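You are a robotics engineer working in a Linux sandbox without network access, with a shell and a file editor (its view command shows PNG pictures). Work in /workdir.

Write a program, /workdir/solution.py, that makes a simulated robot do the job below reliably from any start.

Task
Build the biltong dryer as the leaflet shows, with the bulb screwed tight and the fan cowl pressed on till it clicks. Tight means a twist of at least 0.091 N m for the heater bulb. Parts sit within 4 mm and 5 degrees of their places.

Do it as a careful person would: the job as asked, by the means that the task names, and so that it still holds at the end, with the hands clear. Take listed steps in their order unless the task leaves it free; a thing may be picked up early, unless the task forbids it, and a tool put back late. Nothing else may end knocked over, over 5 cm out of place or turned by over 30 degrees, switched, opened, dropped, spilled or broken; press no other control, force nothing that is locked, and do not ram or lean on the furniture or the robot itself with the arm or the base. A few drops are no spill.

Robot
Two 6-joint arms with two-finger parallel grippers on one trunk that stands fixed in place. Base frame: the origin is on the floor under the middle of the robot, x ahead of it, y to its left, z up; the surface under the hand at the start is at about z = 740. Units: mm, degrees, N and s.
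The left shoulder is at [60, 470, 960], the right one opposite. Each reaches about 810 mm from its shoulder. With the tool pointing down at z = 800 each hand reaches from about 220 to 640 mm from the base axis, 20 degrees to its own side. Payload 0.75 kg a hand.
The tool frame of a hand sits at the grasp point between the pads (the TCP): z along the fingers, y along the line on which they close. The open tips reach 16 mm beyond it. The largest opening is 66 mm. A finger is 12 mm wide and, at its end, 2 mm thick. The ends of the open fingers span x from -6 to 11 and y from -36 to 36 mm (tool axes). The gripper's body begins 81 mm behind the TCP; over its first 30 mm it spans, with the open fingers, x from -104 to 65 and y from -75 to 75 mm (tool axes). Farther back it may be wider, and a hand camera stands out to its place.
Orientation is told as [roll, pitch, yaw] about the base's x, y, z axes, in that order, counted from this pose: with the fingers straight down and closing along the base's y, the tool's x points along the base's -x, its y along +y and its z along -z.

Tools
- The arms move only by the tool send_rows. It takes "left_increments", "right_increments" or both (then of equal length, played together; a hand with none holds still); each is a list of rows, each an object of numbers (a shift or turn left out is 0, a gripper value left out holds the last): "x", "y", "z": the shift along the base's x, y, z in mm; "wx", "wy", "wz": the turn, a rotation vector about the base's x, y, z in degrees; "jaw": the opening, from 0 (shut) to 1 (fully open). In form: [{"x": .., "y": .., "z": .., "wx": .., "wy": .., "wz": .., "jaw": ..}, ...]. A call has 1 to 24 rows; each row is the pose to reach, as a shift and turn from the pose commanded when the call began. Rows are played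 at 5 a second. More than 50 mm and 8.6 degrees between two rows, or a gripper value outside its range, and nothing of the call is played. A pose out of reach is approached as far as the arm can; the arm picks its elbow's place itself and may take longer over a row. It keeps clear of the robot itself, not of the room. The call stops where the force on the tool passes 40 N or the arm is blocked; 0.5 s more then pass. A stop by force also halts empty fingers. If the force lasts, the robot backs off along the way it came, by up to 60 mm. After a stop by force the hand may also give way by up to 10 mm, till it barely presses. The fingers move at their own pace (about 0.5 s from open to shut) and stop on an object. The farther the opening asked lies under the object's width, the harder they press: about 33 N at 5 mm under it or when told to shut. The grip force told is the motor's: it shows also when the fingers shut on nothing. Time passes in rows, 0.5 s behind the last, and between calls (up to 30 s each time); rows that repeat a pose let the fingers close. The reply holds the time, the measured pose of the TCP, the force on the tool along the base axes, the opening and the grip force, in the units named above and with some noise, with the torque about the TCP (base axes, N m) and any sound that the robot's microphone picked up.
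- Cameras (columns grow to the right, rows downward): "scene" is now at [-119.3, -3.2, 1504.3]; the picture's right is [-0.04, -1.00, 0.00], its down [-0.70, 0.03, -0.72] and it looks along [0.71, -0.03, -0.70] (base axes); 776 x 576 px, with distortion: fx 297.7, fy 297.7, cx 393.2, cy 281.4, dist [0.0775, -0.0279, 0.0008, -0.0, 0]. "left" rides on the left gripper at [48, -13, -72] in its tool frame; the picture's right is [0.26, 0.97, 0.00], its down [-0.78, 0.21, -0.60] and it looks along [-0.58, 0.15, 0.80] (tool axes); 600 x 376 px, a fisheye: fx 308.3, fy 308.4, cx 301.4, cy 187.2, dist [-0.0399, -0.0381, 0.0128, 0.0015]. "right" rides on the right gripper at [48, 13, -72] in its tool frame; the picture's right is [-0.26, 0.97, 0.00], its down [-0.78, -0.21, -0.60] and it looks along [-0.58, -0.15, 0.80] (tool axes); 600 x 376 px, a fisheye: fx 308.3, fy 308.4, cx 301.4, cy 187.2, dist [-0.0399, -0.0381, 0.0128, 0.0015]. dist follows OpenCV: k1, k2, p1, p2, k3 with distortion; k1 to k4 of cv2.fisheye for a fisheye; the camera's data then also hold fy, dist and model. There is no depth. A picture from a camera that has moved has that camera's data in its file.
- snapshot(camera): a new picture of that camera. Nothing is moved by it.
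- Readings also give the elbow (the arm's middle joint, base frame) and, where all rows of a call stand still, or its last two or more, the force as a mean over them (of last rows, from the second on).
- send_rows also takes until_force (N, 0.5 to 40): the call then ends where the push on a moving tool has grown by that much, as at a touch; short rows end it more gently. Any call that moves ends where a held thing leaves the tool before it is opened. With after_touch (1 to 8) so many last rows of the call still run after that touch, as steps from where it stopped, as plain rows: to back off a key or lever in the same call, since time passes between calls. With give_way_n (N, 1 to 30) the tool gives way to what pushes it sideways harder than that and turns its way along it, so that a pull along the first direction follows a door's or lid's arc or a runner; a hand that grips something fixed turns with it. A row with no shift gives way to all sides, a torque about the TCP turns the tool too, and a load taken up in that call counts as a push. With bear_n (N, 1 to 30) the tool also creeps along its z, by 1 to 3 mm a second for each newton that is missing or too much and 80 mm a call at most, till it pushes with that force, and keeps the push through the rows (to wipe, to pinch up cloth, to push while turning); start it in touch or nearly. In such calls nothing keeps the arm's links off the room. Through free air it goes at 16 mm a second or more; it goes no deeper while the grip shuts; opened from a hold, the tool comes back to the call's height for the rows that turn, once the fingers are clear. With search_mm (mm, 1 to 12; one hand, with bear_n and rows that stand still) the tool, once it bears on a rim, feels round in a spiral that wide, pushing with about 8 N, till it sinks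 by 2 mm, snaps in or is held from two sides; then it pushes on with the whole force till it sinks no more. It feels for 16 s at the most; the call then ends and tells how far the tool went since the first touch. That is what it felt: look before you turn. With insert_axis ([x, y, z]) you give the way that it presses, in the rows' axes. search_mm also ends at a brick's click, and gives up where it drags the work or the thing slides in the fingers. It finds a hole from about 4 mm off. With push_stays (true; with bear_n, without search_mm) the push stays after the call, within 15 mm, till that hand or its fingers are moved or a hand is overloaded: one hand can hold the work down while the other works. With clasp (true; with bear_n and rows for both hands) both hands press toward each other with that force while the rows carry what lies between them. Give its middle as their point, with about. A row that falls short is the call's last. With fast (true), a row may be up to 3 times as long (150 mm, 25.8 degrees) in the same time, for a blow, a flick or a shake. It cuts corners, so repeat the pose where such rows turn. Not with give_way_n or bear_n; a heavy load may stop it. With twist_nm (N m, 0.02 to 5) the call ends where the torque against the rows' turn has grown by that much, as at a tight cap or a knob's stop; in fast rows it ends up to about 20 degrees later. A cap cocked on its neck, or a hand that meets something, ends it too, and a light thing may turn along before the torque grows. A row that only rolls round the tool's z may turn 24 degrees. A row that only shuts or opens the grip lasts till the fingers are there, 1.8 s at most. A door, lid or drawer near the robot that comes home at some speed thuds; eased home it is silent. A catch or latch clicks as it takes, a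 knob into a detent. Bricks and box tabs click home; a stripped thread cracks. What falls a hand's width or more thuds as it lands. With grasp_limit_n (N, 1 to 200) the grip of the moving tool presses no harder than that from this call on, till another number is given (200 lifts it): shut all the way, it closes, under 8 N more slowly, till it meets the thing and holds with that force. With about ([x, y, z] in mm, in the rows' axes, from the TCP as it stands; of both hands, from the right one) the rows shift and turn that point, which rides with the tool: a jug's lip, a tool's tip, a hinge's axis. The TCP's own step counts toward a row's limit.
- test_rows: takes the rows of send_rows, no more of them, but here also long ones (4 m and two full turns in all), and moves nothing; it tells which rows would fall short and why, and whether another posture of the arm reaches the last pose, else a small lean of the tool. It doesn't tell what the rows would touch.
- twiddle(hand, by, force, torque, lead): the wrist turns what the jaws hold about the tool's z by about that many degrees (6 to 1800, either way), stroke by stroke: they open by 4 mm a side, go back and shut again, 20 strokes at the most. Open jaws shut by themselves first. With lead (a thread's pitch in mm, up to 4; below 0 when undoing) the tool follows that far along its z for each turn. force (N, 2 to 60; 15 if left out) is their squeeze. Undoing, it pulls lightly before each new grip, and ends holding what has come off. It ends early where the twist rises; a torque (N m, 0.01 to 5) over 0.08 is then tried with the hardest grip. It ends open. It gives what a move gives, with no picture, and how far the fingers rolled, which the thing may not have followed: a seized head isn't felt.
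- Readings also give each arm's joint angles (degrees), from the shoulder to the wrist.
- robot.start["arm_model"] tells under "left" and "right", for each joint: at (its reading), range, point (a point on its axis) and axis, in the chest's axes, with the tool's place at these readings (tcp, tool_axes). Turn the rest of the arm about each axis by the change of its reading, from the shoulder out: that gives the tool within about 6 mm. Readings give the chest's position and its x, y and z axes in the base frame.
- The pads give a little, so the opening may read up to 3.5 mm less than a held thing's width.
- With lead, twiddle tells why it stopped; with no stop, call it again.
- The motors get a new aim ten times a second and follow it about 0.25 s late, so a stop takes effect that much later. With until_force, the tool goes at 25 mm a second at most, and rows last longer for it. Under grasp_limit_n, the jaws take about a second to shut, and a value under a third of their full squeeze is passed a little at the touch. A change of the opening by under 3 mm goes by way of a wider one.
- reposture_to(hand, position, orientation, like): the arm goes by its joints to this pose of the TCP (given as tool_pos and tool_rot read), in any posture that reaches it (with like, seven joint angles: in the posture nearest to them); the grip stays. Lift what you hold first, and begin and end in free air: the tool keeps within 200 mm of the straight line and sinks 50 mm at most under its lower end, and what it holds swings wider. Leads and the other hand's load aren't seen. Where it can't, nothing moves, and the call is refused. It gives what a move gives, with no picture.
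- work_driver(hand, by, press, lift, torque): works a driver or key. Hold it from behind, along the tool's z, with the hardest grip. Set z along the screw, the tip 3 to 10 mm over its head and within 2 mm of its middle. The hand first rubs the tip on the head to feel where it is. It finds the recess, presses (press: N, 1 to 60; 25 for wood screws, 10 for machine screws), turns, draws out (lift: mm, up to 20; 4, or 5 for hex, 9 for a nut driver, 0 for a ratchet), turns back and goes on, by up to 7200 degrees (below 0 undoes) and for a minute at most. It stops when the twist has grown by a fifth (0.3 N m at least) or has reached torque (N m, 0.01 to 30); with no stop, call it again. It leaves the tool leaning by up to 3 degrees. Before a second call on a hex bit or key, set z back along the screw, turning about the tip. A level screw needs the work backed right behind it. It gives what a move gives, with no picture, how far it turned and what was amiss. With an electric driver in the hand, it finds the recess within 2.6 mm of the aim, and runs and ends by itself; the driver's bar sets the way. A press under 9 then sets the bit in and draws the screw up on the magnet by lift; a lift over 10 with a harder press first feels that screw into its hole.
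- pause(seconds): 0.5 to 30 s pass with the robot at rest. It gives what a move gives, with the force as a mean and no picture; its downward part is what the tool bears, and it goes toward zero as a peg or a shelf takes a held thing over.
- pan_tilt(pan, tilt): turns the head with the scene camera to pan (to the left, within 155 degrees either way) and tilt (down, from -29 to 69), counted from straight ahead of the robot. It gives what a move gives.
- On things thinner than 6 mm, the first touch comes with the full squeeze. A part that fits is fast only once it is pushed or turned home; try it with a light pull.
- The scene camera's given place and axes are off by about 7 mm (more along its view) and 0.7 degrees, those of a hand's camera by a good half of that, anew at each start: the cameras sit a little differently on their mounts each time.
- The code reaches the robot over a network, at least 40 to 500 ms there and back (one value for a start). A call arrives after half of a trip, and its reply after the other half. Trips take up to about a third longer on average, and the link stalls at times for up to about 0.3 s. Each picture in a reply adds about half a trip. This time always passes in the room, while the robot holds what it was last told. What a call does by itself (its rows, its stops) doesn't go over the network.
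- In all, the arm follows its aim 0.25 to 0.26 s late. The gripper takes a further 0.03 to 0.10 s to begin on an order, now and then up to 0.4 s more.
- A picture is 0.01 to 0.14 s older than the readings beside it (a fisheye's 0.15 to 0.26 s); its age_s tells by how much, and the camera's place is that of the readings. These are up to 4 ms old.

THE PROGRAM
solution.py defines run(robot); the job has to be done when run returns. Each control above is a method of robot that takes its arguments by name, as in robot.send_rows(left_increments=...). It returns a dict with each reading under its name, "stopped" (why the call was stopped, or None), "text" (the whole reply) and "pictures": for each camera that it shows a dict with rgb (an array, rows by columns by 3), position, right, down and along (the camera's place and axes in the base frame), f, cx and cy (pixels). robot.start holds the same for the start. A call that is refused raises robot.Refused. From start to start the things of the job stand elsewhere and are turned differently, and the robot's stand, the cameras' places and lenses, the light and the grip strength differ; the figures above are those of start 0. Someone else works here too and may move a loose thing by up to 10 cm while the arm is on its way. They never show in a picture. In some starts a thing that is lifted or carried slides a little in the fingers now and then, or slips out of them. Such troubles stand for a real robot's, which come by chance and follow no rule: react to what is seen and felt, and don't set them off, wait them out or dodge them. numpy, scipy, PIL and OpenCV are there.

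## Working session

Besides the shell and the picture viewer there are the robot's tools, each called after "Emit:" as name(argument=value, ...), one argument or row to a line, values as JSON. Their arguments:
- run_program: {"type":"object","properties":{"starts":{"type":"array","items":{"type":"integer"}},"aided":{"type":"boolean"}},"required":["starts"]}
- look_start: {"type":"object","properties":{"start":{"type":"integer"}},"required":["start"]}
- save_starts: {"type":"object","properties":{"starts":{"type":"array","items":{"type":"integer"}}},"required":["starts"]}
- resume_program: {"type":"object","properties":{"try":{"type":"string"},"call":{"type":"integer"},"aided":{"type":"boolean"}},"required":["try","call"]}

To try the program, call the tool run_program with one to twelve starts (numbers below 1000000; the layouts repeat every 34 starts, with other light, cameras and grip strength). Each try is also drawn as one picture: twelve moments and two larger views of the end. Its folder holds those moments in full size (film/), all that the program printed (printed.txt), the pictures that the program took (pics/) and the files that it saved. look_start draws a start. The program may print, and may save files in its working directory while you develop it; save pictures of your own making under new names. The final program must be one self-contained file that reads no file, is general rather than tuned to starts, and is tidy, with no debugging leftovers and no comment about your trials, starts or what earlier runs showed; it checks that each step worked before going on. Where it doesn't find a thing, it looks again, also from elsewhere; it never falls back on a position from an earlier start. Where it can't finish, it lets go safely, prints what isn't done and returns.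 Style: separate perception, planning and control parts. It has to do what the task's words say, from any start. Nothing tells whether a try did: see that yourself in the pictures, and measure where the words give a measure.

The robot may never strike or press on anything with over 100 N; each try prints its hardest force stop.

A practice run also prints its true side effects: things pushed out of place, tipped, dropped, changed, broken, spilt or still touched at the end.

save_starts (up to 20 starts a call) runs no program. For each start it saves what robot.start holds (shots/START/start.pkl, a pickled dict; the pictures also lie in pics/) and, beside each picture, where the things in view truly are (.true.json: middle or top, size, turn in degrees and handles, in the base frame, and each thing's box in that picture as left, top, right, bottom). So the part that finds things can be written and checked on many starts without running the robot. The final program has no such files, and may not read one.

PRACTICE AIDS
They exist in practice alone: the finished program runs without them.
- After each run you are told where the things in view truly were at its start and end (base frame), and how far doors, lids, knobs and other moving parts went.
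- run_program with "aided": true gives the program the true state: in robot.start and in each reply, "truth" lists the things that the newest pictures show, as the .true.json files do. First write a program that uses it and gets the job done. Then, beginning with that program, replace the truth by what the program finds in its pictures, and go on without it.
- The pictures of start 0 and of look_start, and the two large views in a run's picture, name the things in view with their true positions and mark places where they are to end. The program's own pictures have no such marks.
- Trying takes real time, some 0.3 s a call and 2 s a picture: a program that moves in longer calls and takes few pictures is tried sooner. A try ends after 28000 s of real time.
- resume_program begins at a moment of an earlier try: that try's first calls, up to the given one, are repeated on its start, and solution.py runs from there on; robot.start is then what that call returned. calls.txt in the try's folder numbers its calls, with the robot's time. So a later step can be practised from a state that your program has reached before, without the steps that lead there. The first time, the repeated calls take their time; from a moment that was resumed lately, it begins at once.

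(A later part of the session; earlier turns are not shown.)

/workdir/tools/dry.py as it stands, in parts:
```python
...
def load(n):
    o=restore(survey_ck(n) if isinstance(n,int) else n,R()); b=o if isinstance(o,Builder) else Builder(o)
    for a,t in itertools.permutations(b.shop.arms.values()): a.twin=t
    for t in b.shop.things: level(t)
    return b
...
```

```bash
cd /workdir; cat src/3_vision.py | head -c 29000; cat tools/dev.py; cat tools/head.py
```

```text
# ======================================================================================
# Perception: pictures, colours, and fitting shapes to them
# ======================================================================================

TABLE_RGB = np.array([106.0, 135.0, 119.0])
# Each colour as a path from lit to shaded through (log red/green, log blue/green, log lightness).
COLOUR_PATHS = {
    GREEN: [(-0.21, -0.10, 5.2), (-0.23, -0.20, 4.1), (-0.18, -0.18, 3.6)],
    WOOD: [(0.07, -0.19, 5.45), (0.17, -0.42, 5.15), (0.29, -0.62, 4.5), (0.28, -0.70, 3.9)],
    BROWN: [(0.27, -0.24, 5.0), (0.38, -0.33, 4.3), (0.45, -0.35, 3.5)],
    RED: [(0.65, -0.02, 5.0), (1.10, -0.10, 4.4), (1.30, -0.15, 3.6)],
    WHITE: [(0.0, 0.0, 5.6), (0.02, -0.07, 5.2), (0.0, -0.04, 4.9)],
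    BLACK: [(-0.02, 0.02, 4.3), (0.02, -0.04, 2.2)],
    BLUE: [(-0.11, 0.03, 5.3), (-0.14, 0.02, 4.9)],
}


def colour_table():
    """How much each of 64 x 64 x 64 balanced RGB values looks like each colour, from 0 to 1."""
    rgb = grid(*[np.arange(2, 256, 4)] * 3).astype(np.float32)
    logs = np.log(rgb + 8)
    scale = np.array([0.055, 0.075, 0.35], np.float32)
    feature = np.c_[logs[:, 0] - logs[:, 1], logs[:, 2] - logs[:, 1], np.log(rgb.mean(1) + 8)] / scale
    gaps = np.full((len(COLOUR_PATHS), len(rgb)), np.inf, np.float32)
    for colour, path in COLOUR_PATHS.items():
        for a, b in itertools.pairwise(np.float32(path) / scale):
            along = np.clip((feature - a) @ (b - a) / np.sum((b - a) ** 2), 0, 1)
            gaps[colour] = np.minimum(gaps[colour], norm(feature - a - along[:, None] * (b - a), axis=1))
    odds = np.exp(-1.5 * (gaps - gaps.min(0)))
    shares = odds / odds.sum(0)
    glossy = shares[BLACK] + 0.35 * (shares[WHITE] + shares[BLUE])
    dark = np.clip((170 - rgb.mean(1)) / 110, 0, 1)
    bright = np.clip((rgb.min(1) - 115) / 100, 0, 1)
    return np.vstack([shares, dark, bright, glossy, 0 * dark]).astype(np.float16).reshape(-1, 64, 64, 64)


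COLOUR_TABLE = colour_table()


def likeness(colour, rgb):
    cell = np.clip(rgb, 0, 255).astype(np.uint8) >> 2
    return COLOUR_TABLE[colour, cell[..., 0], cell[..., 1], cell[..., 2]].astype(np.float32)


def camera_pose(data):
    """The camera's pose as the robot gives it."""
    u, _, v = np.linalg.svd(np.array([data["right"], data["down"], data["along"]]).T)
    pose = move(*data["position"])
    pose[:3, :3] = u @ v
    return pose


class Picture:
    """A picture with its lens, its pose, and the parts of the robot that screen things in it."""

    def __init__(self, data, pose, arms=(), fingers=(), reading=None):
        self.pose, self.arms, self.reading = pose, list(arms), reading
        self.finger_places = [inv(pose) @ finger.pose for finger in fingers]
        self.rgb = np.ascontiguousarray(data["rgb"], np.uint8)
        self.size = np.array(self.rgb.shape[1::-1])
        self.focal = np.array([data["f"], data.get("fy", data["f"])])
        self.centre = np.array([data["cx"], data["cy"]])
        self.fisheye = data.get("model") == "fisheye"
        self.bend = np.asarray(data.get("dist", np.zeros(5)), float)
        self.gain = np.ones(3, np.float32)

    @property
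    def eye(self):
        return self.pose[:3, 3]

    @property
    def screens(self):
        return [Thing(FINGER, self.pose @ place) for place in self.finger_places] + self.arms

    def _stretch(self, radius):
        powers = self.bend if self.fisheye else self.bend[[0, 1, 4]]
        return np.polyval(np.r_[powers[::-1], 1.0], np.minimum(radius, 1.7) ** 2)

    def project(self, points):
        local = (points - self.eye) @ self.pose[:3, :3]
        aside = np.hypot(local[..., 0], local[..., 1]) + 1e-9
        radius = np.arctan2(aside, local[..., 2]) if self.fisheye else aside / np.maximum(local[..., 2], 1.0)
        return local[..., :2] * (radius * self._stretch(radius) / aside)[..., None] * self.focal + self.centre

    def rays(self, pixels):
        flat = (pixels - self.centre) / self.focal
        radius = bent = norm(flat, axis=-1)
        for _ in range(6):
            radius = bent / self._stretch(radius)
        angle = (radius if self.fisheye else np.arctan(radius))[..., None]
        return np.concatenate([unit(flat) * np.sin(angle), np.cos(angle)], -1) @ self.pose[:3, :3].T

    def contains(self, pixels):
        inside = np.all((pixels > 3) & (pixels < self.size - 4), -1)
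        return inside & (norm(pixels - self.centre, axis=-1) < 0.97 * self.focal[0]) if self.fisheye else inside

    def sample(self, pixels):
        """Balanced RGB at a 2-D array of pixel positions."""
        found = cv2.remap(self.rgb, pixels.astype(np.float32), None, cv2.INTER_CUBIC, borderMode=cv2.BORDER_REPLICATE)
        return found * self.gain

    def balance(self, earlier):
        """Sets the gain so that the table gets its usual colour. A camera's cast is found only once."""
        pixels = self.project(grid(np.arange(250, 800, 12), np.arange(-550, 650, 12), [TABLE_Z]))
        pixels = np.vstack([self.centre, pixels[self.contains(pixels)]])
        rgb = self.sample(pixels[None])[0] + 1
        if earlier is None:
            rgb = rgb[rgb[:, 1] >= min(70, rgb[:, 1].max())]
            greenness = rgb[:, 1] / rgb[:, 0]
            table = rgb[greenness >= np.quantile(greenness, 0.8) - 0.07]
            self.gain = np.float32(TABLE_RGB / np.median(table, 0))
        else:
            table = (rgb * earlier)[likeness(GREEN, rgb * earlier) > 0.6]
            exposure = TABLE_RGB[1] / np.median(table[:, 1]) if len(table) > 100 else 1.0
            self.gain = np.float32(earlier * np.clip(exposure, 0.7, 1.3))


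def first_hits(things, eye, rays):
    """For each ray: how far it goes, the colour that it meets, and the index of the thing."""
    depth, colour, owner = np.full(len(rays), np.inf), np.full(len(rays), GREEN), np.full(len(rays), -1)
    for index, thing in enumerate(things):
        offset = thing.middle - eye
        near = np.flatnonzero(offset @ offset - np.maximum(rays @ offset, 0) ** 2 < thing.kind.radius ** 2)
        if len(near):
            axes = thing.pose[:3, :3]
            local_eye, local_rays = (eye - thing.pose[:3, 3]) @ axes, rays[near] @ axes
            for solid in thing.kind.solids:
                reach = solid.depth(local_eye, local_rays)
                nearer = reach < depth[near]
                hit = near[nearer]
                depth[hit], colour[hit], owner[hit] = reach[nearer], solid.colour, index
    return depth, colour, owner


class Outline:
    """Points on those edges of a thing that a picture should show, and where it does show them."""

    def __init__(self, picture, thing, scene):
        self.picture, self.thing = picture, thing
        eye = apply(inv(thing.pose), picture.eye)[0]
        pieces = [(solid, solid.outline(eye)) for solid in thing.kind.solids if solid.colour != UNSEEN]
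        edges = np.vstack([found for _, found in pieces])
        source = np.concatenate([np.full(len(found), i) for i, (_, found) in enumerate(pieces)])
        lengths = norm(unit(edges[:, 0] - eye) - unit(edges[:, 1] - eye), axis=1) * picture.focal[0]
        ends = np.cumsum(lengths)
        spacing = np.clip(ends[-1] / 150, 1.5, 6.0)
        along = np.arange(spacing / 2, ends[-1], spacing)
        edge = np.searchsorted(ends, along)
        span = edges[edge, 0] - edges[edge, 1]
        self.points = edges[edge, 1] + span * ((ends[edge] - along) / lengths[edge])[:, None]
        self.colours = np.array([solid.colour for solid, _ in pieces])[source[edge]]
        inward = np.array([solid.corners.mean(0) for solid, _ in pieces])[source[edge]] - self.points
        pixels = self.pixels()
        self.normals = unit(self.pixels(0.1 * unit(span)) - pixels)[:, ::-1] * [1, -1]
        self.normals *= np.sign(np.sum(self.normals * (self.pixels(0.01 * inward) - pixels), 1))[:, None]
        shown = picture.contains(pixels) & self._stands_out(pixels, scene, norm(self.points - eye, axis=1))
        self.points, self.colours, self.normals = self.points[shown], self.colours[shown], self.normals[shown]
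        self.seen_at, self.seen = pixels[shown], np.zeros(shown.sum(), bool)

    def pixels(self, offset=0.0):
        return self.picture.project(apply(self.thing.pose, self.points + offset))

    def _stands_out(self, pixels, scene, distance):
        """Whether each point is unhidden, and has another colour beside it."""
        things = [self.thing] + [other for other in scene + self.picture.screens if other is not self.thing]
        rays = self.picture.rays(np.vstack([pixels + step * self.normals for step in (0.6, -2.5, 3.0)]))
        depth, colour, owner = (found.reshape(3, -1) for found in first_hits(things, self.picture.eye, rays))
        screened = np.any((owner > 0) & (depth < distance - 20), 0)
        return (owner[0] == 0) & (colour[0] == self.colours) & (colour[1] != self.colours) & ~screened

    def match(self, reach):
        """Looks up to reach pixels either way for the step into each edge's own colour."""
        if not len(self.points):
            return
        steps = np.arange(-reach - 2, reach + 2.01, 0.5)
        pixels = self.pixels()
        rgb = self.picture.sample(pixels[:, None] + self.normals[:, None] * steps[:, None])
        total = np.cumsum(likeness(self.colours[:, None], rgb), 1)
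        total = np.c_[np.zeros(len(total)), total]
        rise = (total[:, 9:] - total[:, 5:-4] - total[:, 4:-5] + total[:, :-9]) / 4
        contrast = norm(rgb[:, 6:-2] - rgb[:, 2:-6], axis=2)
        rise = np.where(self.colours[:, None] == METAL, contrast / (contrast + 50), rise)
        best = np.argmax(rise * (1 - 0.3 * (steps[4:-4] / reach) ** 2), 1)
        self.seen = rise[np.arange(len(best)), best] > 0.2
        self._sharpen(pixels + self.normals * steps[4:-4][best, None])

    def _sharpen(self, pixels):
        """Finds each edge to a fraction of a pixel, in a mix of the channels that shading changes least."""
        steps = np.arange(-3, 3.01, 0.5)
        rgb = self.picture.sample(pixels[:, None] + self.normals[:, None] * steps[:, None])
        rgb = 160 * (rgb / 160) ** 1.5
        sides = np.stack([rgb[:, -4:-1].mean(1), rgb[:, 1:4].mean(1)], 2)
        clutter = 15.0 ** 2 * np.eye(3) + 0.12 ** 2 * sides @ sides.transpose(0, 2, 1)
        value = (rgb @ np.linalg.solve(clutter, sides[..., :1] - sides[..., 1:]))[..., 0]
        slope = value[:, 4:] - value[:, :-4] + value[:, 3:-1] - value[:, 1:-3]
        peak, row = 1 + np.argmax(slope[:, 1:-1], 1), np.arange(len(slope))
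        before, at, after = slope[row, peak - 1], slope[row, peak], slope[row, peak + 1]
        offset = steps[2:-2][peak] + np.clip(0.25 * (before - after) / np.minimum(before - 2 * at + after, -1e-9), -0.5, 0.5)
        self.seen_at = pixels + self.normals * offset[:, None]
        self.seen &= self.picture.contains(self.seen_at)

    def misses(self, offset=0.0):
        """How far inside the edge that was seen each point lies, in pixels."""
        return np.sum((self.pixels(offset) - self.seen_at) * self.normals, 1)

    def slopes(self, misses):
        """How the misses change with a twist of the thing about the base's origin."""
        local = np.stack([(self.misses(0.01 * axis) - misses) / 0.01 for axis in np.eye(3)], 1)
        push = local @ self.thing.pose[:3, :3].T
        return np.c_[push, np.cross(apply(self.thing.pose, self.points), push)]

    def agreeing(self):
        return self.seen & (np.abs(self.misses()) < 1.3)


class Freedom:
    """How far things or pictures may together lie off their poses: along and about a frame's axes."""

    def __init__(self, members, frame, spread):
        self.members, self.frame = members, frame
        self.spread = np.array(spread, float)
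        self.used = np.zeros(len(spread))
        self.covariance = np.diag(self.spread ** 2)

    def screws(self, _member):
        return screws(self.frame)

    def shift(self, step):
        change = self.frame @ from_twist(step) @ inv(self.frame)
        self.frame, self.used = change @ self.frame, self.used + step
        for member in self.members:
            member.pose = change @ member.pose


def fit(pictures, things, freedoms, scene, reaches):
    """Uses the freedoms to lay the things' edges on those in the pictures. Returns the outlines."""
    bounds = np.cumsum([0] + [len(freedom.spread) for freedom in freedoms])
    blocks = [slice(a, b) for a, b in itertools.pairwise(bounds)]
    stiffness = np.concatenate([freedom.spread for freedom in freedoms]) ** -2.0
    for reach in reaches:
        outlines = [Outline(picture, thing, scene) for picture in pictures for thing in things]
        links = []
        for outline in outlines:
            outline.match(reach)
            link = np.zeros((6, bounds[-1]))
            for freedom, block in zip(freedoms, blocks):
                for member, sign in ((outline.thing, 1), (outline.picture, -1)):
                    if member in freedom.members:
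                        link[:, block] += sign * freedom.screws(member)
            links.append(link)
        for tolerance in (0.6 * reach, 0.4 * reach, 0.3 * reach):
            normal = np.diag(stiffness)
            pull = -stiffness * np.concatenate([freedom.used for freedom in freedoms])
            for outline, link in zip(outlines, links):
                if outline.seen.any():
                    misses = outline.misses()
                    slopes = outline.slopes(misses)
                    weighted = slopes.T * (outline.seen / (tolerance ** 2 + misses ** 2) * 0.5)
                    normal += link.T @ (weighted @ slopes) @ link
                    pull -= link.T @ (weighted @ misses)
            covariance = inv(normal)
            step = covariance @ pull
            for freedom, block in zip(freedoms, blocks):
                freedom.shift(step[block])
                freedom.covariance = covariance[block, block]
    return outlines


class Calibration:
    """An arm's joint offsets and the true mount of its camera. It serves fit as a freedom."""

    def __init__(self, hand):
        self.hand = hand
        self.given_mount = (move(48.45, -12.87 * SIDE[hand], -72.37 + 0.33 * SIDE[hand])
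                            @ turn(Z, 165.16 * SIDE[hand]) @ turn(Y, 36.64) @ turn(Z, -90))
        self.mount = self.given_mount
        self.members, self.rough_poses = [], []
        self.spread = np.array([3.0] * 6 + [0.3] * 3 + [0.25] * 3)
        self.used = np.zeros(12)
        self.covariance = np.diag(self.spread ** 2)

    @property
    def offsets(self):
        return self.used[:6]

    def true_tool(self, reading):
        return tool_pose(self.hand, reading + self.offsets)

    def camera(self, reading):
        return self.true_tool(reading) @ self.mount

    def screws(self, picture):
        return np.c_[joint_screws(self.hand, picture.reading + self.offsets), screws(self.true_tool(picture.reading))]

    def shift(self, step):
        tools = [self.true_tool(picture.reading) for picture in self.members]
        self.used = self.used + step
        self.mount = from_twist(step[6:]) @ self.mount
        for picture, old in zip(self.members, tools):
            picture.pose = self.true_tool(picture.reading) @ from_twist(step[6:]) @ inv(old) @ picture.pose

    def learn(self, picture):
        """Takes in a picture whose pose is roughly known, and sets the offsets that best explain all such poses."""
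        self.members.append(picture)
        self.rough_poses.append(picture.pose)

        def misses(offsets):
            self.used[:6] = offsets
            return np.r_[offsets / self.spread[:6], np.ravel([
                difference(pose, self.camera(member.reading)) / (4, 4, 4, 0.8, 0.8, 0.8)
                for member, pose in zip(self.members, self.rough_poses)])]

        self.used[:6] = least_squares(misses, self.offsets + 0.01, loss="soft_l1", f_scale=2).x
        for member in self.members:
            member.pose = self.camera(member.reading)
# development harness: exec'd after the sources
import pickle,time,os,sys,traceback,io,gzip
np.set_printoptions(precision=2,suppress=True,linewidth=200)
from mont import montage
_f=None; T0=time.time(); MINUTES=1000
def log(*a):
    global _f
    if os.environ.get('STDOUT'): return print(*a)
    if _f is None: _f=open('log.txt','a')
    print(*a,file=_f,flush=True)
KNOWN=('clock','left_','right_','chest','head pan','right joints','left joints','stops so far','stopped in')
def extra(rep): return [l for l in rep['text'].split('\n') if l.strip() and not l.startswith(KNOWN)]
class Spy:
    def __init__(s,robot,n=0):
        s.r=robot; s.n=n; s.start=robot.start; s.Refused=robot.Refused; s.shop=None; s.truth=robot.start.get('truth'); s.f=open('replies.pkl','wb'); pickle.dump(('start',{},dict(robot.start)),s.f); s.cpu=time.process_time(); s.quiet=False
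    def __getattr__(s,name):
        def call(**kw):
            cpu=time.process_time()-s.cpu; t=time.time()
            if t>T0+60*MINUTES: raise TimeoutError('dev limit')
            try: rep=getattr(s.r,name)(**kw)
            except s.Refused as e:
                s.n+=1; log('#%d'%s.n,name,'REFUSED',e); raise
            s.n+=1; s.last=rep
            if rep.get('truth'): s.truth=rep['truth']
            pickle.dump((name,kw,dict(rep)),s.f); s.f.flush()
            h=kw.get('hand') or next((k[:-11] for k in kw if k.endswith('_increments')),None)
            o={k:v for k,v in kw.items() if not k.endswith('_increments') and k not in('hand','position','orientation')}
            if h: log('#%d'%s.n,name[:4],h[0],len(kw.get(h+'_increments',[])),'cpu%.1f'%cpu,'t%.1f'%rep['clock'],rep[h+'_tool_pos'],'F',rep[h+'_ft_force'],'gap',rep[h+'_finger_gap'],o or '',(rep['stopped'] or '').replace('(the readings are from after the stop)','').replace('the commanded pose is now the measured one','CM'),extra(rep) or '')
            else: log('#%d'%s.n,name,'cpu%.1f'%cpu,o)
            s.cpu=time.process_time(); return rep
        return call
def replies(run):
    f=open('/workdir/runs/%s/replies.pkl'%run,'rb'); out=[]
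    while True:
        try: out.append(pickle.load(f))
        except Exception: return out
class _P(pickle.Pickler):
    def persistent_id(s,o):
        if isinstance(o,Kind): return ('k',o.name)
        if o is PLATFORM: return ('p',)
        if isinstance(o,Spy): return ('r',)
        if isinstance(o,type) and globals().get(o.__name__) is o and o.__module__==Thing.__module__: return ('c',o.__name__)
def save(o,name):
    if hasattr(o,'__dict__'): o.chance=CHANCE.bit_generator.state
    with open(name,'wb') as f: _P(f).dump(o)
def restore(path,robot=None):
    kinds={k.name:k for k in globals().values() if isinstance(k,Kind)}
    class U(pickle.Unpickler):
        def persistent_load(s,i): return kinds[i[1]] if i[0]=='k' else PLATFORM if i[0]=='p' else globals()[i[1]] if i[0]=='c' else robot
    o=U(open(path if path[0]=='/' else '/workdir/runs/'+path,'rb')).load()
    if hasattr(o,'chance'): CHANCE.bit_generator.state=o.chance
    return o
def checkpoint(shop,tag=''):
    save(shop,'ck%d.pkl'%shop.robot.n); log('CHECKPOINT',shop.robot.n,tag)
def desc(t): return '%s %s yaw %.1f lean %.1f %s'%(t.kind.name,t.middle.round(1),bearing(t.pose[:3,0]),lean(t.pose),np.array(getattr(t,'note',[])))
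def draw(pic,outs=(),things=(),z=1,flip=True):
    im=cv2.resize(pic.rgb[...,::-1],None,fx=z,fy=z,interpolation=cv2.INTER_CUBIC)
    for t in things:
        for s in t.kind.solids:
            for a,b in s.outline(apply(inv(t.pose),pic.eye)[0]):
                P=apply(t.pose,np.linspace(a,b,8)); u=pic.project(P)
                if abs(u).max()<1500 and (unit(P-pic.eye)@pic.pose[:3,2]).min()>.2: cv2.polylines(im,[np.round(((u+.5)*z-.5)*16).astype(np.int32)],False,(255,0,255),1,cv2.LINE_AA,4)
    for o in outs:
        if o.picture is pic and len(o.points):
            for u,a in zip(o.pixels(),o.agreeing()): cv2.circle(im,tuple(np.round((u+.5)*z-.5).astype(int)),1,(255,0,0) if a else (0,0,255),-1)
    return np.ascontiguousarray(im[::-1,::-1]) if pic.fisheye and flip else im
PICS=[]
_dev=Eyes.develop
def _develop(self,camera,data):
    p=_dev(self,camera,data); p.name='%s%d'%(camera,getattr(self.robot,'n',0)); PICS.append(p); del PICS[:-14]; return p
Eyes.develop=_develop
import sys,os; sys.path.insert(0,'/workdir/tools'); os.environ['OPENBLAS_NUM_THREADS']='1'
import build; build.load(globals()); exec(compile(open('/workdir/tools/dev.py').read(),'/workdir/tools/dev.py','exec'))
```

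```bash
cd /workdir; cat tools/sum.py; cat tools/seg.sh; cat tools/ed.py; cat tools/dump.py; cat tools/dry.py; cat tools/posts2.py; ls runs | tail -30; df -h /workdir | tail -1
```

```text
import re,glob,sys
for f in sorted(glob.glob('/workdir/runs/%s*/log.txt'%sys.argv[1])):
    out=[];n=0;call=0;aside=False
    for l in open(f):
        if l[0]=='#': call=int(l.split()[0][1:])
        if l.startswith('ASIDE'): aside=True
        if l.startswith('TAKE'): out.append(l.split()[1][:4]+('>' if aside else '')); n=0; aside=False
        if 'SIGHT' in l: n+=1
        if l.startswith('INSERTED'): out[-1]+=str(n)
        if l.startswith('TROUBLE'): out.append('[%d %s]'%(call,l[12:60].strip()))
        if l.startswith('DONE'): out.append('DONE')
    print(f.split('/')[3][4:],*out)
#!/bin/bash
# seg.sh RUN from to [all]
awk -v a=$2 -v b=$3 -v all=$4 '/^#/{n=substr($1,2)+0} n>=a&&n<=b&&(all||!/^#/){print (/^#/?"":n) $0}' /workdir/runs/$1/log.txt | sed 's/  */ /g' | cut -c1-${W:-150}
def sub(f,a,b,n=1):
    import glob
    p=glob.glob('/workdir/src/%s_*'%f)[0] if isinstance(f,int) else f; s=open(p).read()
    assert s.count(a)>=1 and (n!=1 or s.count(a)==1),(s.count(a),a)
    open(p,'w').write(s.replace(a,b))
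def between(f,a,b,new):
    import glob
    p=glob.glob('/workdir/src/%s_*'%f)[0] if isinstance(f,int) else f; s=open(p).read()
    assert s.count(a)==1,(s.count(a),a)
    i=s.index(a); j=s.index(b,i) if b else len(s)
    open(p,'w').write(s[:i]+new+s[j:])
# dump.py SOLUTION RUN... : replays runs (SRC=their sources) and dumps the arguments of the fitting calls
exec(open('/workdir/tools/head.py').read().replace('import build;','import build;'))
sol=open(sys.argv[1]).read().split('\n',1)[1]; RUN=sys.argv[2]
exec(open('/workdir/tools/trace.py').read()); exec(open('/workdir/tools/replay.py').read())
os.makedirs('/tmp/w/d/'+RUN,exist_ok=True); os.chdir('/tmp/w/d/'+RUN)
shot=lambda *a:None; ck=lambda *a:None
rp=Replay(RUN)
class Spy:
    def __new__(c,r,n=0): return r
class Args: pass
def dumping(name):
    f=globals()[name]
    def g(*a):
        who=sys._getframe(1).f_code.co_name
        with open('%04d_%s_%s.pkl'%(rp.n,name,who),'wb') as o: _P(o).dump(a)
        return f(*a)
    globals()[name]=g
for n in('relate','post_top'): dumping(n)
checkpoint=lambda *a:None
exec(sol); run(rp)
# kinematic dry run from survey checkpoints: python tools/dry.py [-v] [-sSEED] starts...
import os,sys,glob,time; os.environ['STDOUT']='1'
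exec(open('/workdir/tools/head.py').read())
V='-v' in sys.argv; SEED=([int(a[2:]) for a in sys.argv if a.startswith('-s')]+[0])[0]; rng=np.random.default_rng(SEED)
Arm.push=0.0; Arm.in_command=True
class R:
    n=0
    class Refused(Exception): pass
    def __getattr__(s,n): return lambda **k: dict(stopped=None,text='click')
def put(a,j,noise=0):
    a.reading=j-a.calibration.offsets+rng.normal(0,noise,6)
    if a.load: a.load.pose=a.tool@a.hold
def follow(a,path,speed=170,gap=None,push=0.0):
    assert np.isfinite(path[-1]).all(); put(a,path[-1],.15); a.push=push
    if gap is not None: a.gap=gap
Arm.follow=follow
Arm.settle=lambda a,goal,offset=np.eye(4),tolerance=None: put(a,joints_for(a.hand,goal@inv(offset)),.05)
def sg(a,g): a.gap=min(g,WIDEST_GAP)
Arm.set_gap=sg
def grip(a,t,w): a.gap=w-1; a.origin=t.pose; a.load,a.hold,a.held_gap=t,inv(a.tool)@t.pose,a.gap
Arm.grip=grip; Arm.play=lambda a,*x,**k: dict(stopped='twist_nm' in k,text='click')
Arm.press=lambda a,*x: setattr(a,'heard_click',True)
Eyes.take=lambda s,c: None
find_in_hand=lambda *a: None; refine=lambda *a,**k: True; fit=lambda *a,**k: []; relate=lambda *a,**k:(np.eye(4),1,1)
Builder.bulb_height=lambda s,a,b: 31
Builder.check=lambda s,arm,part,place: (setattr(part,'pose',s.base.pose@place),s.adopt(part))
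Builder.span=lambda *a: np.zeros(2)
Workshop.find_again=lambda *a: None; Workshop.look_for=lambda *a: None
Arm.heard_click=False; Builder.base_is_set=True; Builder.bulb_is_tight=False
EV=[]
for e in ENTRIES.values(): e.play=12
_b=Workshop.fetch
def fetch(s,t,g):
    tr=sys._getframe(1).f_locals['transfer']
    EV.append('%s%s%.0f'%(t.kind.name.split()[-1][:4] if t.kind is not MESH else 'mesh',tr.grip.hand[0].upper() if sys._getframe(1).f_code.co_name=='add' else '>',tr.cost))
    if V: print(EV[-1],desc(t),'tilt %d'%lean(tr.grip.pose),tr.goal[:3,3].round())
    return _b(s,t,g)
Workshop.fetch=fetch
def _t(self,*a): EV.append('!(%s)'%a[0]); Exception.__init__(self,*a)
Trouble.__init__=_t
def survey_ck(n):
    fs=[f for f in glob.glob('/workdir/runs/*_start*/ck*.pkl') if int(f.split('start')[1].split('/')[0])%34==n and int(f.split('ck')[-1][:-4])<58]
    return sorted(fs,key=lambda f:(f.split('_start')[0],-int(f.split('ck')[-1][:-4])))[-1]
def load(n):
    o=restore(survey_ck(n) if isinstance(n,int) else n,R()); b=o if isinstance(o,Builder) else Builder(o)
    for a,t in itertools.permutations(b.shop.arms.values()): a.twin=t
    for t in b.shop.things: level(t)
    return b
if __name__=='__main__':
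  for n in [a for a in sys.argv[1:] if a[0]!='-']:
    EV.clear(); t=time.time(); b=load(int(n) if n.isdigit() else n)
    try:
        if n.isdigit(): b.set_base(); EV.append('@%d,%d,%d'%(*b.base.pose[:2,3],bearing(b.base.pose[:3,0])))
        b.go_on()
    except Exception as e:
        EV.append('FAILED')
        if V or not isinstance(e,Trouble): traceback.print_exc()
    print(n,'%.0fs'%(time.time()-t),' '.join(EV),flush=True)
import os; os.environ['STDOUT']='1'
exec(open('/workdir/tools/head.py').read())
import re,glob
V=lambda s: np.array([float(x) for x in re.search(r'\[(.*?)\]',s)[1].split()])
for f in sorted(glob.glob('/workdir/runs/%s*/log.txt'%sys.argv[1])):
    out=None
    for l in open(f):
        if l.startswith('TAKE post'): print(f.split('/')[3][9:],l.split('[]')[-1].strip()[:14])
        if l.startswith('TRY V'): s=V(l); out=[]; k=0
        if out is None: continue
        if 'SIGHT' in l or 'CARRIED' in l:
            v=V(l); c=l.strip()[0]; k+=1
            p=(apply(from_twist(v),np.r_[10*s,0][None])[0]-np.r_[10*s,0])*np.r_[s,1]
            if k>2: out.append('%s(%.1f,%.1f,%.1f|%.1f)'%(c if abs(v[3:5]).max()>6 else 'F',*p,v[5]))
        if l.startswith('BENCH'):
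            w=l.split()
            if w[1] in sys.argv[2:]: print(' ',w[1],w[3],'OK' if w[5]=='1' else '--',w[11],*out)
            out=None
038_start45
039_start34
039_start35
039_start37
039_start38
039_start39
039_start43
039_start44
040_start68
040_start73
040_start74
040_start75
040_start80
040_start84
040_start88
040_start91
040_start95
040_start96
041_start102
041_start103
041_start104
041_start105
041_start106
041_start107
041_start108
041_start68
041_start73
041_start74
041_start91
041_start95
/dev/vda        252G   15G   67G  19% /
```

```bash
cd /workdir; for f in $(grep -l "slipped out" runs/0[34]*/log.txt); do awk -v f=$f '/^#/{n=$1} /^TAKE/{t=$2; tn=n} /^INJECT/{inj=1} /TROUBLE.*slipped/{print f, tn, n, t, (inj?"injected":"REAL"); inj=0}' $f; done | grep REAL; grep -h REFOUND runs/04*/log.txt | cut -c1-110; cat tools/moved.py | head -30
```

```text
runs/036_start25/log.txt #105 #114 post REAL
runs/036_start27/log.txt #35 #44 base REAL
runs/036_start30/log.txt #70 #80 base REAL
runs/037_start35/log.txt #84 #92 base REAL
runs/037_start37/log.txt #70 #81 base REAL
runs/037_start38/log.txt #711 #726 lid REAL
runs/037_start38/log.txt #737 #745 lid REAL
runs/037_start39/log.txt #73 #83 base REAL
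runs/037_start39/log.txt #113 #124 base REAL
runs/037_start39/log.txt #204 #214 base REAL
runs/037_start42/log.txt #94 #103 base REAL
runs/037_start44/log.txt #53 #61 base REAL
runs/037_start44/log.txt #691 #698 lid REAL
runs/039_start35/log.txt #114 #127 base REAL
runs/039_start39/log.txt #55 #67 base REAL
runs/039_start39/log.txt #115 #124 base REAL
runs/039_start39/log.txt #137 #147 base REAL
runs/040_start80/log.txt #279 #287 shield REAL
runs/040_start84/log.txt #255 #265 post REAL
runs/040_start91/log.txt #871 #881 fan REAL
runs/041_start102/log.txt #74 #87 base REAL
runs/041_start102/log.txt #102 #110 base REAL
runs/041_start102/log.txt #138 #147 base REAL
REFOUND panel rack [532.2 412.9 764.1] yaw -71.1 lean 0.0 [0.82 0.8 ]
REFOUND post stand [537.2 -85.7 756. ] yaw 90.4 lean 0.1 [0.7  0.67]
REFOUND base [322.2  55.  763.8] yaw 6.0 lean 0.0 [0.86 0.97]
REFOUND base [544.8  77.7 763.7] yaw -13.1 lean 0.0 [0.83 0.93]
REFOUND base [393.9  23.2 763.7] yaw 92.7 lean 0.0 [0.9  0.95]
REFOUND base [381.8  22.3 763.8] yaw 88.4 lean 0.0 [0.89 0.95]
REFOUND base [396.3   8.2 763.6] yaw 91.1 lean 0.0 [0.89 0.96]
REFOUND cowl [537.7 628.  753. ] yaw 51.7 lean 0.6 [0.7  0.96]
REFOUND dish [319.6 655.4 763.9] yaw -124.4 lean 5.8 [0.56 0.91]
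REFOUND rod [366.7 275.5 743.3] yaw 59.6 lean 0.0 [0.87 0.97]
REFOUND bulb [388.5 122.  805.4] yaw -1.0 lean 1.8 [0.7  0.77]
REFOUND dish [328.4 668.  749.9] yaw -124.9 lean 3.2 [0.76 0.83]
REFOUND dish [ 394.3 -260.2  749. ] yaw 21.9 lean 2.3 [0.72 0.78]
REFOUND post stand [ 544.6 -133.1  756. ] yaw 91.1 lean 0.0 [0.7  0.59]
REFOUND post [ 487.5 -273.9  833.7] yaw 88.7 lean 0.5 [0.76 0.59]
REFOUND shield [ 654.8 -165.6  771.4] yaw 1.1 lean 2.8 [0.7  0.76]
REFOUND fan [426.7 -99.6 752.2] yaw 14.0 lean 3.9 [0.62 0.8 ]
REFOUND cowl [417.3 246.5 774.6] yaw 32.4 lean 7.0 [0.82 0.77]
REFOUND dish [451.7  66.4 781.9] yaw -7.4 lean 14.8 [0.7  0.76]
REFOUND dish [452.7  67.3 779.8] yaw 172.8 lean 4.0 [0.7  0.61]
REFOUND dish [ 340.1 -114.9  750.5] yaw -142.2 lean 5.7 [0.36 0.8 ]
REFOUND shield [ 568.4 -388.9  772.2] yaw -0.1 lean 1.6 [0.77 0.98]
REFOUND post stand [ 589.3 -203.3  756.1] yaw 88.2 lean 0.0 [0.7 0.5]
REFOUND post [327.3 -84.6 831.4] yaw 99.5 lean 0.7 [0.42 0.55]
REFOUND rod [373.5  73.5 926.2] yaw 82.6 lean 0.1 [0.7  0.49]
REFOUND rod [ 532.3 -272.   744. ] yaw 85.4 lean 2.3 [0.41 0.78]
REFOUND fan [ 490.6 -407.9  752.8] yaw 1.6 lean 1.3 [0.54 0.79]
REFOUND post stand [ 560.3 -277.7  755.9] yaw 81.1 lean 0.1 [0.7  0.55]
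REFOUND post [644.  -50.3 744.2] yaw 56.9 lean 82.3 [0.87 0.49]
REFOUND post stand [ 560.9 -277.8  756. ] yaw 81.1 lean 0.1 [0.7  0.66]
REFOUND post [ 554.2 -306.5  844.6] yaw 79.6 lean 1.0 [0.74 0.49]
REFOUND post stand [ 560.6 -277.8  756. ] yaw 81.0 lean 0.1 [0.7  0.63]
REFOUND post [638.4 -56.  753.4] yaw -34.7 lean 86.8 [0.74 0.47]
REFOUND post stand [ 568.5 -168.5  755.9] yaw -77.7 lean 0.0 [0.7 0.5]
REFOUND post [251.   10.7 769.4] yaw -43.7 lean 81.5 [0.31 0.74]
REFOUND post stand [ 568.1 -168.1  756. ] yaw -77.6 lean 0.0 [0.7  0.74]
REFOUND post [268.  195.3 841.6] yaw -92.6 lean 0.8 [0.55 0.73]
REFOUND panel rack [540.1 407.7 764.1] yaw -66.0 lean 0.1 [0.7  0.56]
REFOUND panel rack [540.2 407.2 764.1] yaw -65.9 lean 0.1 [0.7  0.64]
REFOUND mesh panel [518.5 397.6 838.3] yaw -66.5 lean 1.5 [0.7  0.91]
REFOUND post stand [ 584.9 -180.8  756. ] yaw -77.7 lean 0.2 [0.7  0.49]
REFOUND post [ 497.4 -172.2  780. ] yaw -78.8 lean 85.6 [0.61 0.7 ]
REFOUND post stand [ 585.3 -180.6  756. ] yaw -77.7 lean 0.2 [0.7  0.47]
REFOUND post [278.9  85.5 780.2] yaw 3.8 lean 89.6 [0.86 0.61]
REFOUND post stand [ 585.4 -180.6  756.2] yaw -77.6 lean 0.2 [0.7  0.53]
REFOUND post [385.2 -13.1 841.8] yaw -94.3 lean 0.2 [0.62 0.85]
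REFOUND base [356.9 112.  763.6] yaw 69.3 lean 0.0 [0.77 0.48]
REFOUND post [325.1 125.1 770.3] yaw 173.4 lean 89.1 [0.42 0.82]
# which things moved while not gripped (aided runs)
import os; os.environ['STDOUT']='1'
import sys,pickle,glob,numpy as np
for d in sorted(glob.glob('/workdir/runs/%s*'%sys.argv[1])):
    f=open(d+'/replies.pkl','rb'); n=-1; last={}; out=[]
    while True:
        try: name,kw,rep=pickle.load(f)
        except Exception: break
        n+=1
        if name not in('snapshot','start'): continue
        for t in rep.get('truth') or []:
            if t['name'] in sys.argv[2:]:
                p=np.array(next(v for k,v in t.items() if isinstance(v,list) and len(v)==3))
                if t['name'] in last and np.abs(p-last[t['name']][1]).max()>2.5: out.append('%s %d-%d %s'%(t['name'],last[t['name']][0],n,(p-last[t['name']][1]).round().astype(int)))
                last[t['name']]=(n,p)
    print(d[-7:],*out)
print(sorted({t['name'] for t in rep.get('truth') or []}))
```

```bash
cd /workdir; cat > /tmp/w/notes.py <<'E'
import sys; sys.argv=sys.argv[:1]
exec(open('/workdir/tools/dry.py').read())
D=collections.defaultdict(list)
for n in range(34):
    b=load(n)
    for t in b.shop.things:
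        if hasattr(t,'note'): D[t.kind.name].append(t.note)
for k,v in D.items():
    v=np.array(v); print(k,len(v),'score',np.quantile(v[:,0],[0,.05,.5]).round(2),'q',np.sort(v[:,1])[:5].round(2),np.median(v[:,1]).round(2))
E
python /tmp/w/notes.py; python tools/moved.py 2>&1 | tail -20
```

```text
base 34 score [0.47 0.5  0.73] q [0.82 0.82 0.84 0.85 0.87] 0.91
lid 34 score [0.56 0.6  0.74] q [0.58 0.6  0.66 0.67 0.68] 0.81
post stand 34 score [0.38 0.39 0.59] q [0.51 0.56 0.56 0.57 0.59] 0.64
leaflet 33 score [0.48 0.6  0.75] q [0.55 0.79 0.82 0.85 0.86] 0.92
panel rack 34 score [0.65 0.71 0.77] q [0.71 0.73 0.75 0.75 0.78] 0.84
tray 34 score [0.73 0.78 0.89] q [0.58 0.64 0.67 0.7  0.71] 0.82
cowl 34 score [0.64 0.67 0.74] q [0.81 0.82 0.86 0.88 0.88] 0.93
dish 68 score [0.42 0.46 0.68] q [0.62 0.65 0.65 0.65 0.66] 0.76
shield 34 score [0.56 0.64 0.78] q [0.85 0.87 0.89 0.9  0.91] 0.94
fan 34 score [0.5  0.51 0.61] q [0.6  0.66 0.67 0.69 0.7 ] 0.77
bulb 34 score [0.54 0.63 0.78] q [0.86 0.86 0.87 0.89 0.9 ] 0.93
rod 102 score [0.36 0.65 0.82] q [0.76 0.87 0.87 0.88 0.88] 0.96
Traceback (most recent call last):
  File "/workdir/tools/moved.py", line 4, in <module>
    for d in sorted(glob.glob('/workdir/runs/%s*'%sys.argv[1])):
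                                                  ~~~~~~~~^^^
IndexError: list index out of range
```

```bash
cd /workdir; python tools/moved.py 040 "post stand" "panel rack" "tray" "parts tray" 2>&1 | tail -12 | cut -c1-400; python tools/sum.py 040; grep -h "isn't where it was" runs/03[6-9]*/log.txt runs/04*/log.txt | sort | uniq -c
```

```text
start68
start73
start74
start75
start80
start84
start88
start91
start95
start96
['bulb shield', 'corner post', 'drip dish', 'dryer base', 'dryer lid', 'hanging rod', 'mesh panel', 'notched pane']
start68 cowl> dish> base bulb4 dish2 dish2 shie2 post3 post [391 post doesn't go in]16 post [463 post doesn't go in] [518 post doesn't go in]28 post3 [595 post doesn't sit in its place] DONE
start73 cowl> rod> rod> base bulb2 dish4 dish2 shie2 post [388 post doesn't go in]23 post [476 post doesn't go in]12 post3 post3 mesh [570 mesh panel isn't where it was] notc3 notc3 [655 notched pane doesn't sit in its place] rod3 [693 rod doesn't sit in its place] DONE
start74 cowl> base bulb2 dish4 [218 dish doesn't sit in its place] shie2 post3 post3 post [387 post doesn't go in]21 post4 mesh3 mesh3 notc3 notc3 rod3 rod [653 fingers missed the rod] lid3 fan3 cowl3 DONE
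start75 cowl> dish> bulb> base bulb2 dish2 dish2 shie6 post8 post5 post4 post13 mesh3 mesh3 notc3 [625 notched pane doesn't sit in its place] rod3 [665 rod doesn't sit in its place] lid6 fan3 cowl3 DONE
start80 lid> cowl> dish> base post> bulb2 dish2 dish2 shie [287 shield slipped out of the fingers] post3 post3 post8 post3 mesh3 mesh3 notc3 notc3 rod3 rod3 rod> [663 fingers missed the rod] lid3 fan3 cowl3 DONE
start84 bulb> bulb2 dish2 [187 dish doesn't sit in its place] shie> shie4 post [265 post slipped out of the fingers] DONE
start88 base [40 base isn't where it was] bulb2 dish [172 dish isn't where it was] shie2 rod> post3 post8 post8 post3 mesh3 mesh3 notc3 notc3 rod3 rod3 rod6 [627 rod doesn't sit in its place] lid3 fan6 cowl3 DONE
start91 base bulb> bulb2 dish2 [213 dish doesn't sit in its place] shie2 post3 post3 post13 post3 mesh3 mesh8 notc4 notc3 rod3 rod3 rod3 lid9 fan [881 fan slipped out of the fingers] cowl [1023 cowl doesn't go in]12 DONE
start95 cowl> dish> base [73 base isn't where it was] base bulb2 dish2 rod> dish2 shie2 post4 post [394 post doesn't go in] [434 post doesn't go in]25 post3 post6 mesh3 mesh3 notc3 notc3 rod3 rod3 rod3 lid3 fan3 cowl3 DONE
start96 cowl> base bulb2 dish2 dish4 shie4 post [372 post doesn't go in] [431 post doesn't go in] [490 post doesn't go in] [491 right arm doesn't reach] [491 right arm doesn't reach] [491 right arm doesn't reach] post3 post3 post3 post [583 post isn't where it was] [592 left hand has no place to look from] [592 left hand has no place to look from] [592 left hand has no place to look from] [592 left hand has no place to look from] [592 left hand has no place to look from] [592 left hand has no place to look from] DONE
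      1     raise Trouble(f"the {thing.kind.name} isn't where it was")
      1 <run_path>.Trouble: the rod isn't where it was
      3 TROUBLE the base isn't where it was
      3 TROUBLE the dish isn't where it was
     29 TROUBLE the dryer isn't where it was
      1 TROUBLE the lid isn't where it was
      1 TROUBLE the mesh panel isn't where it was
      3 TROUBLE the post isn't where it was
      2 TROUBLE the rod isn't where it was
```

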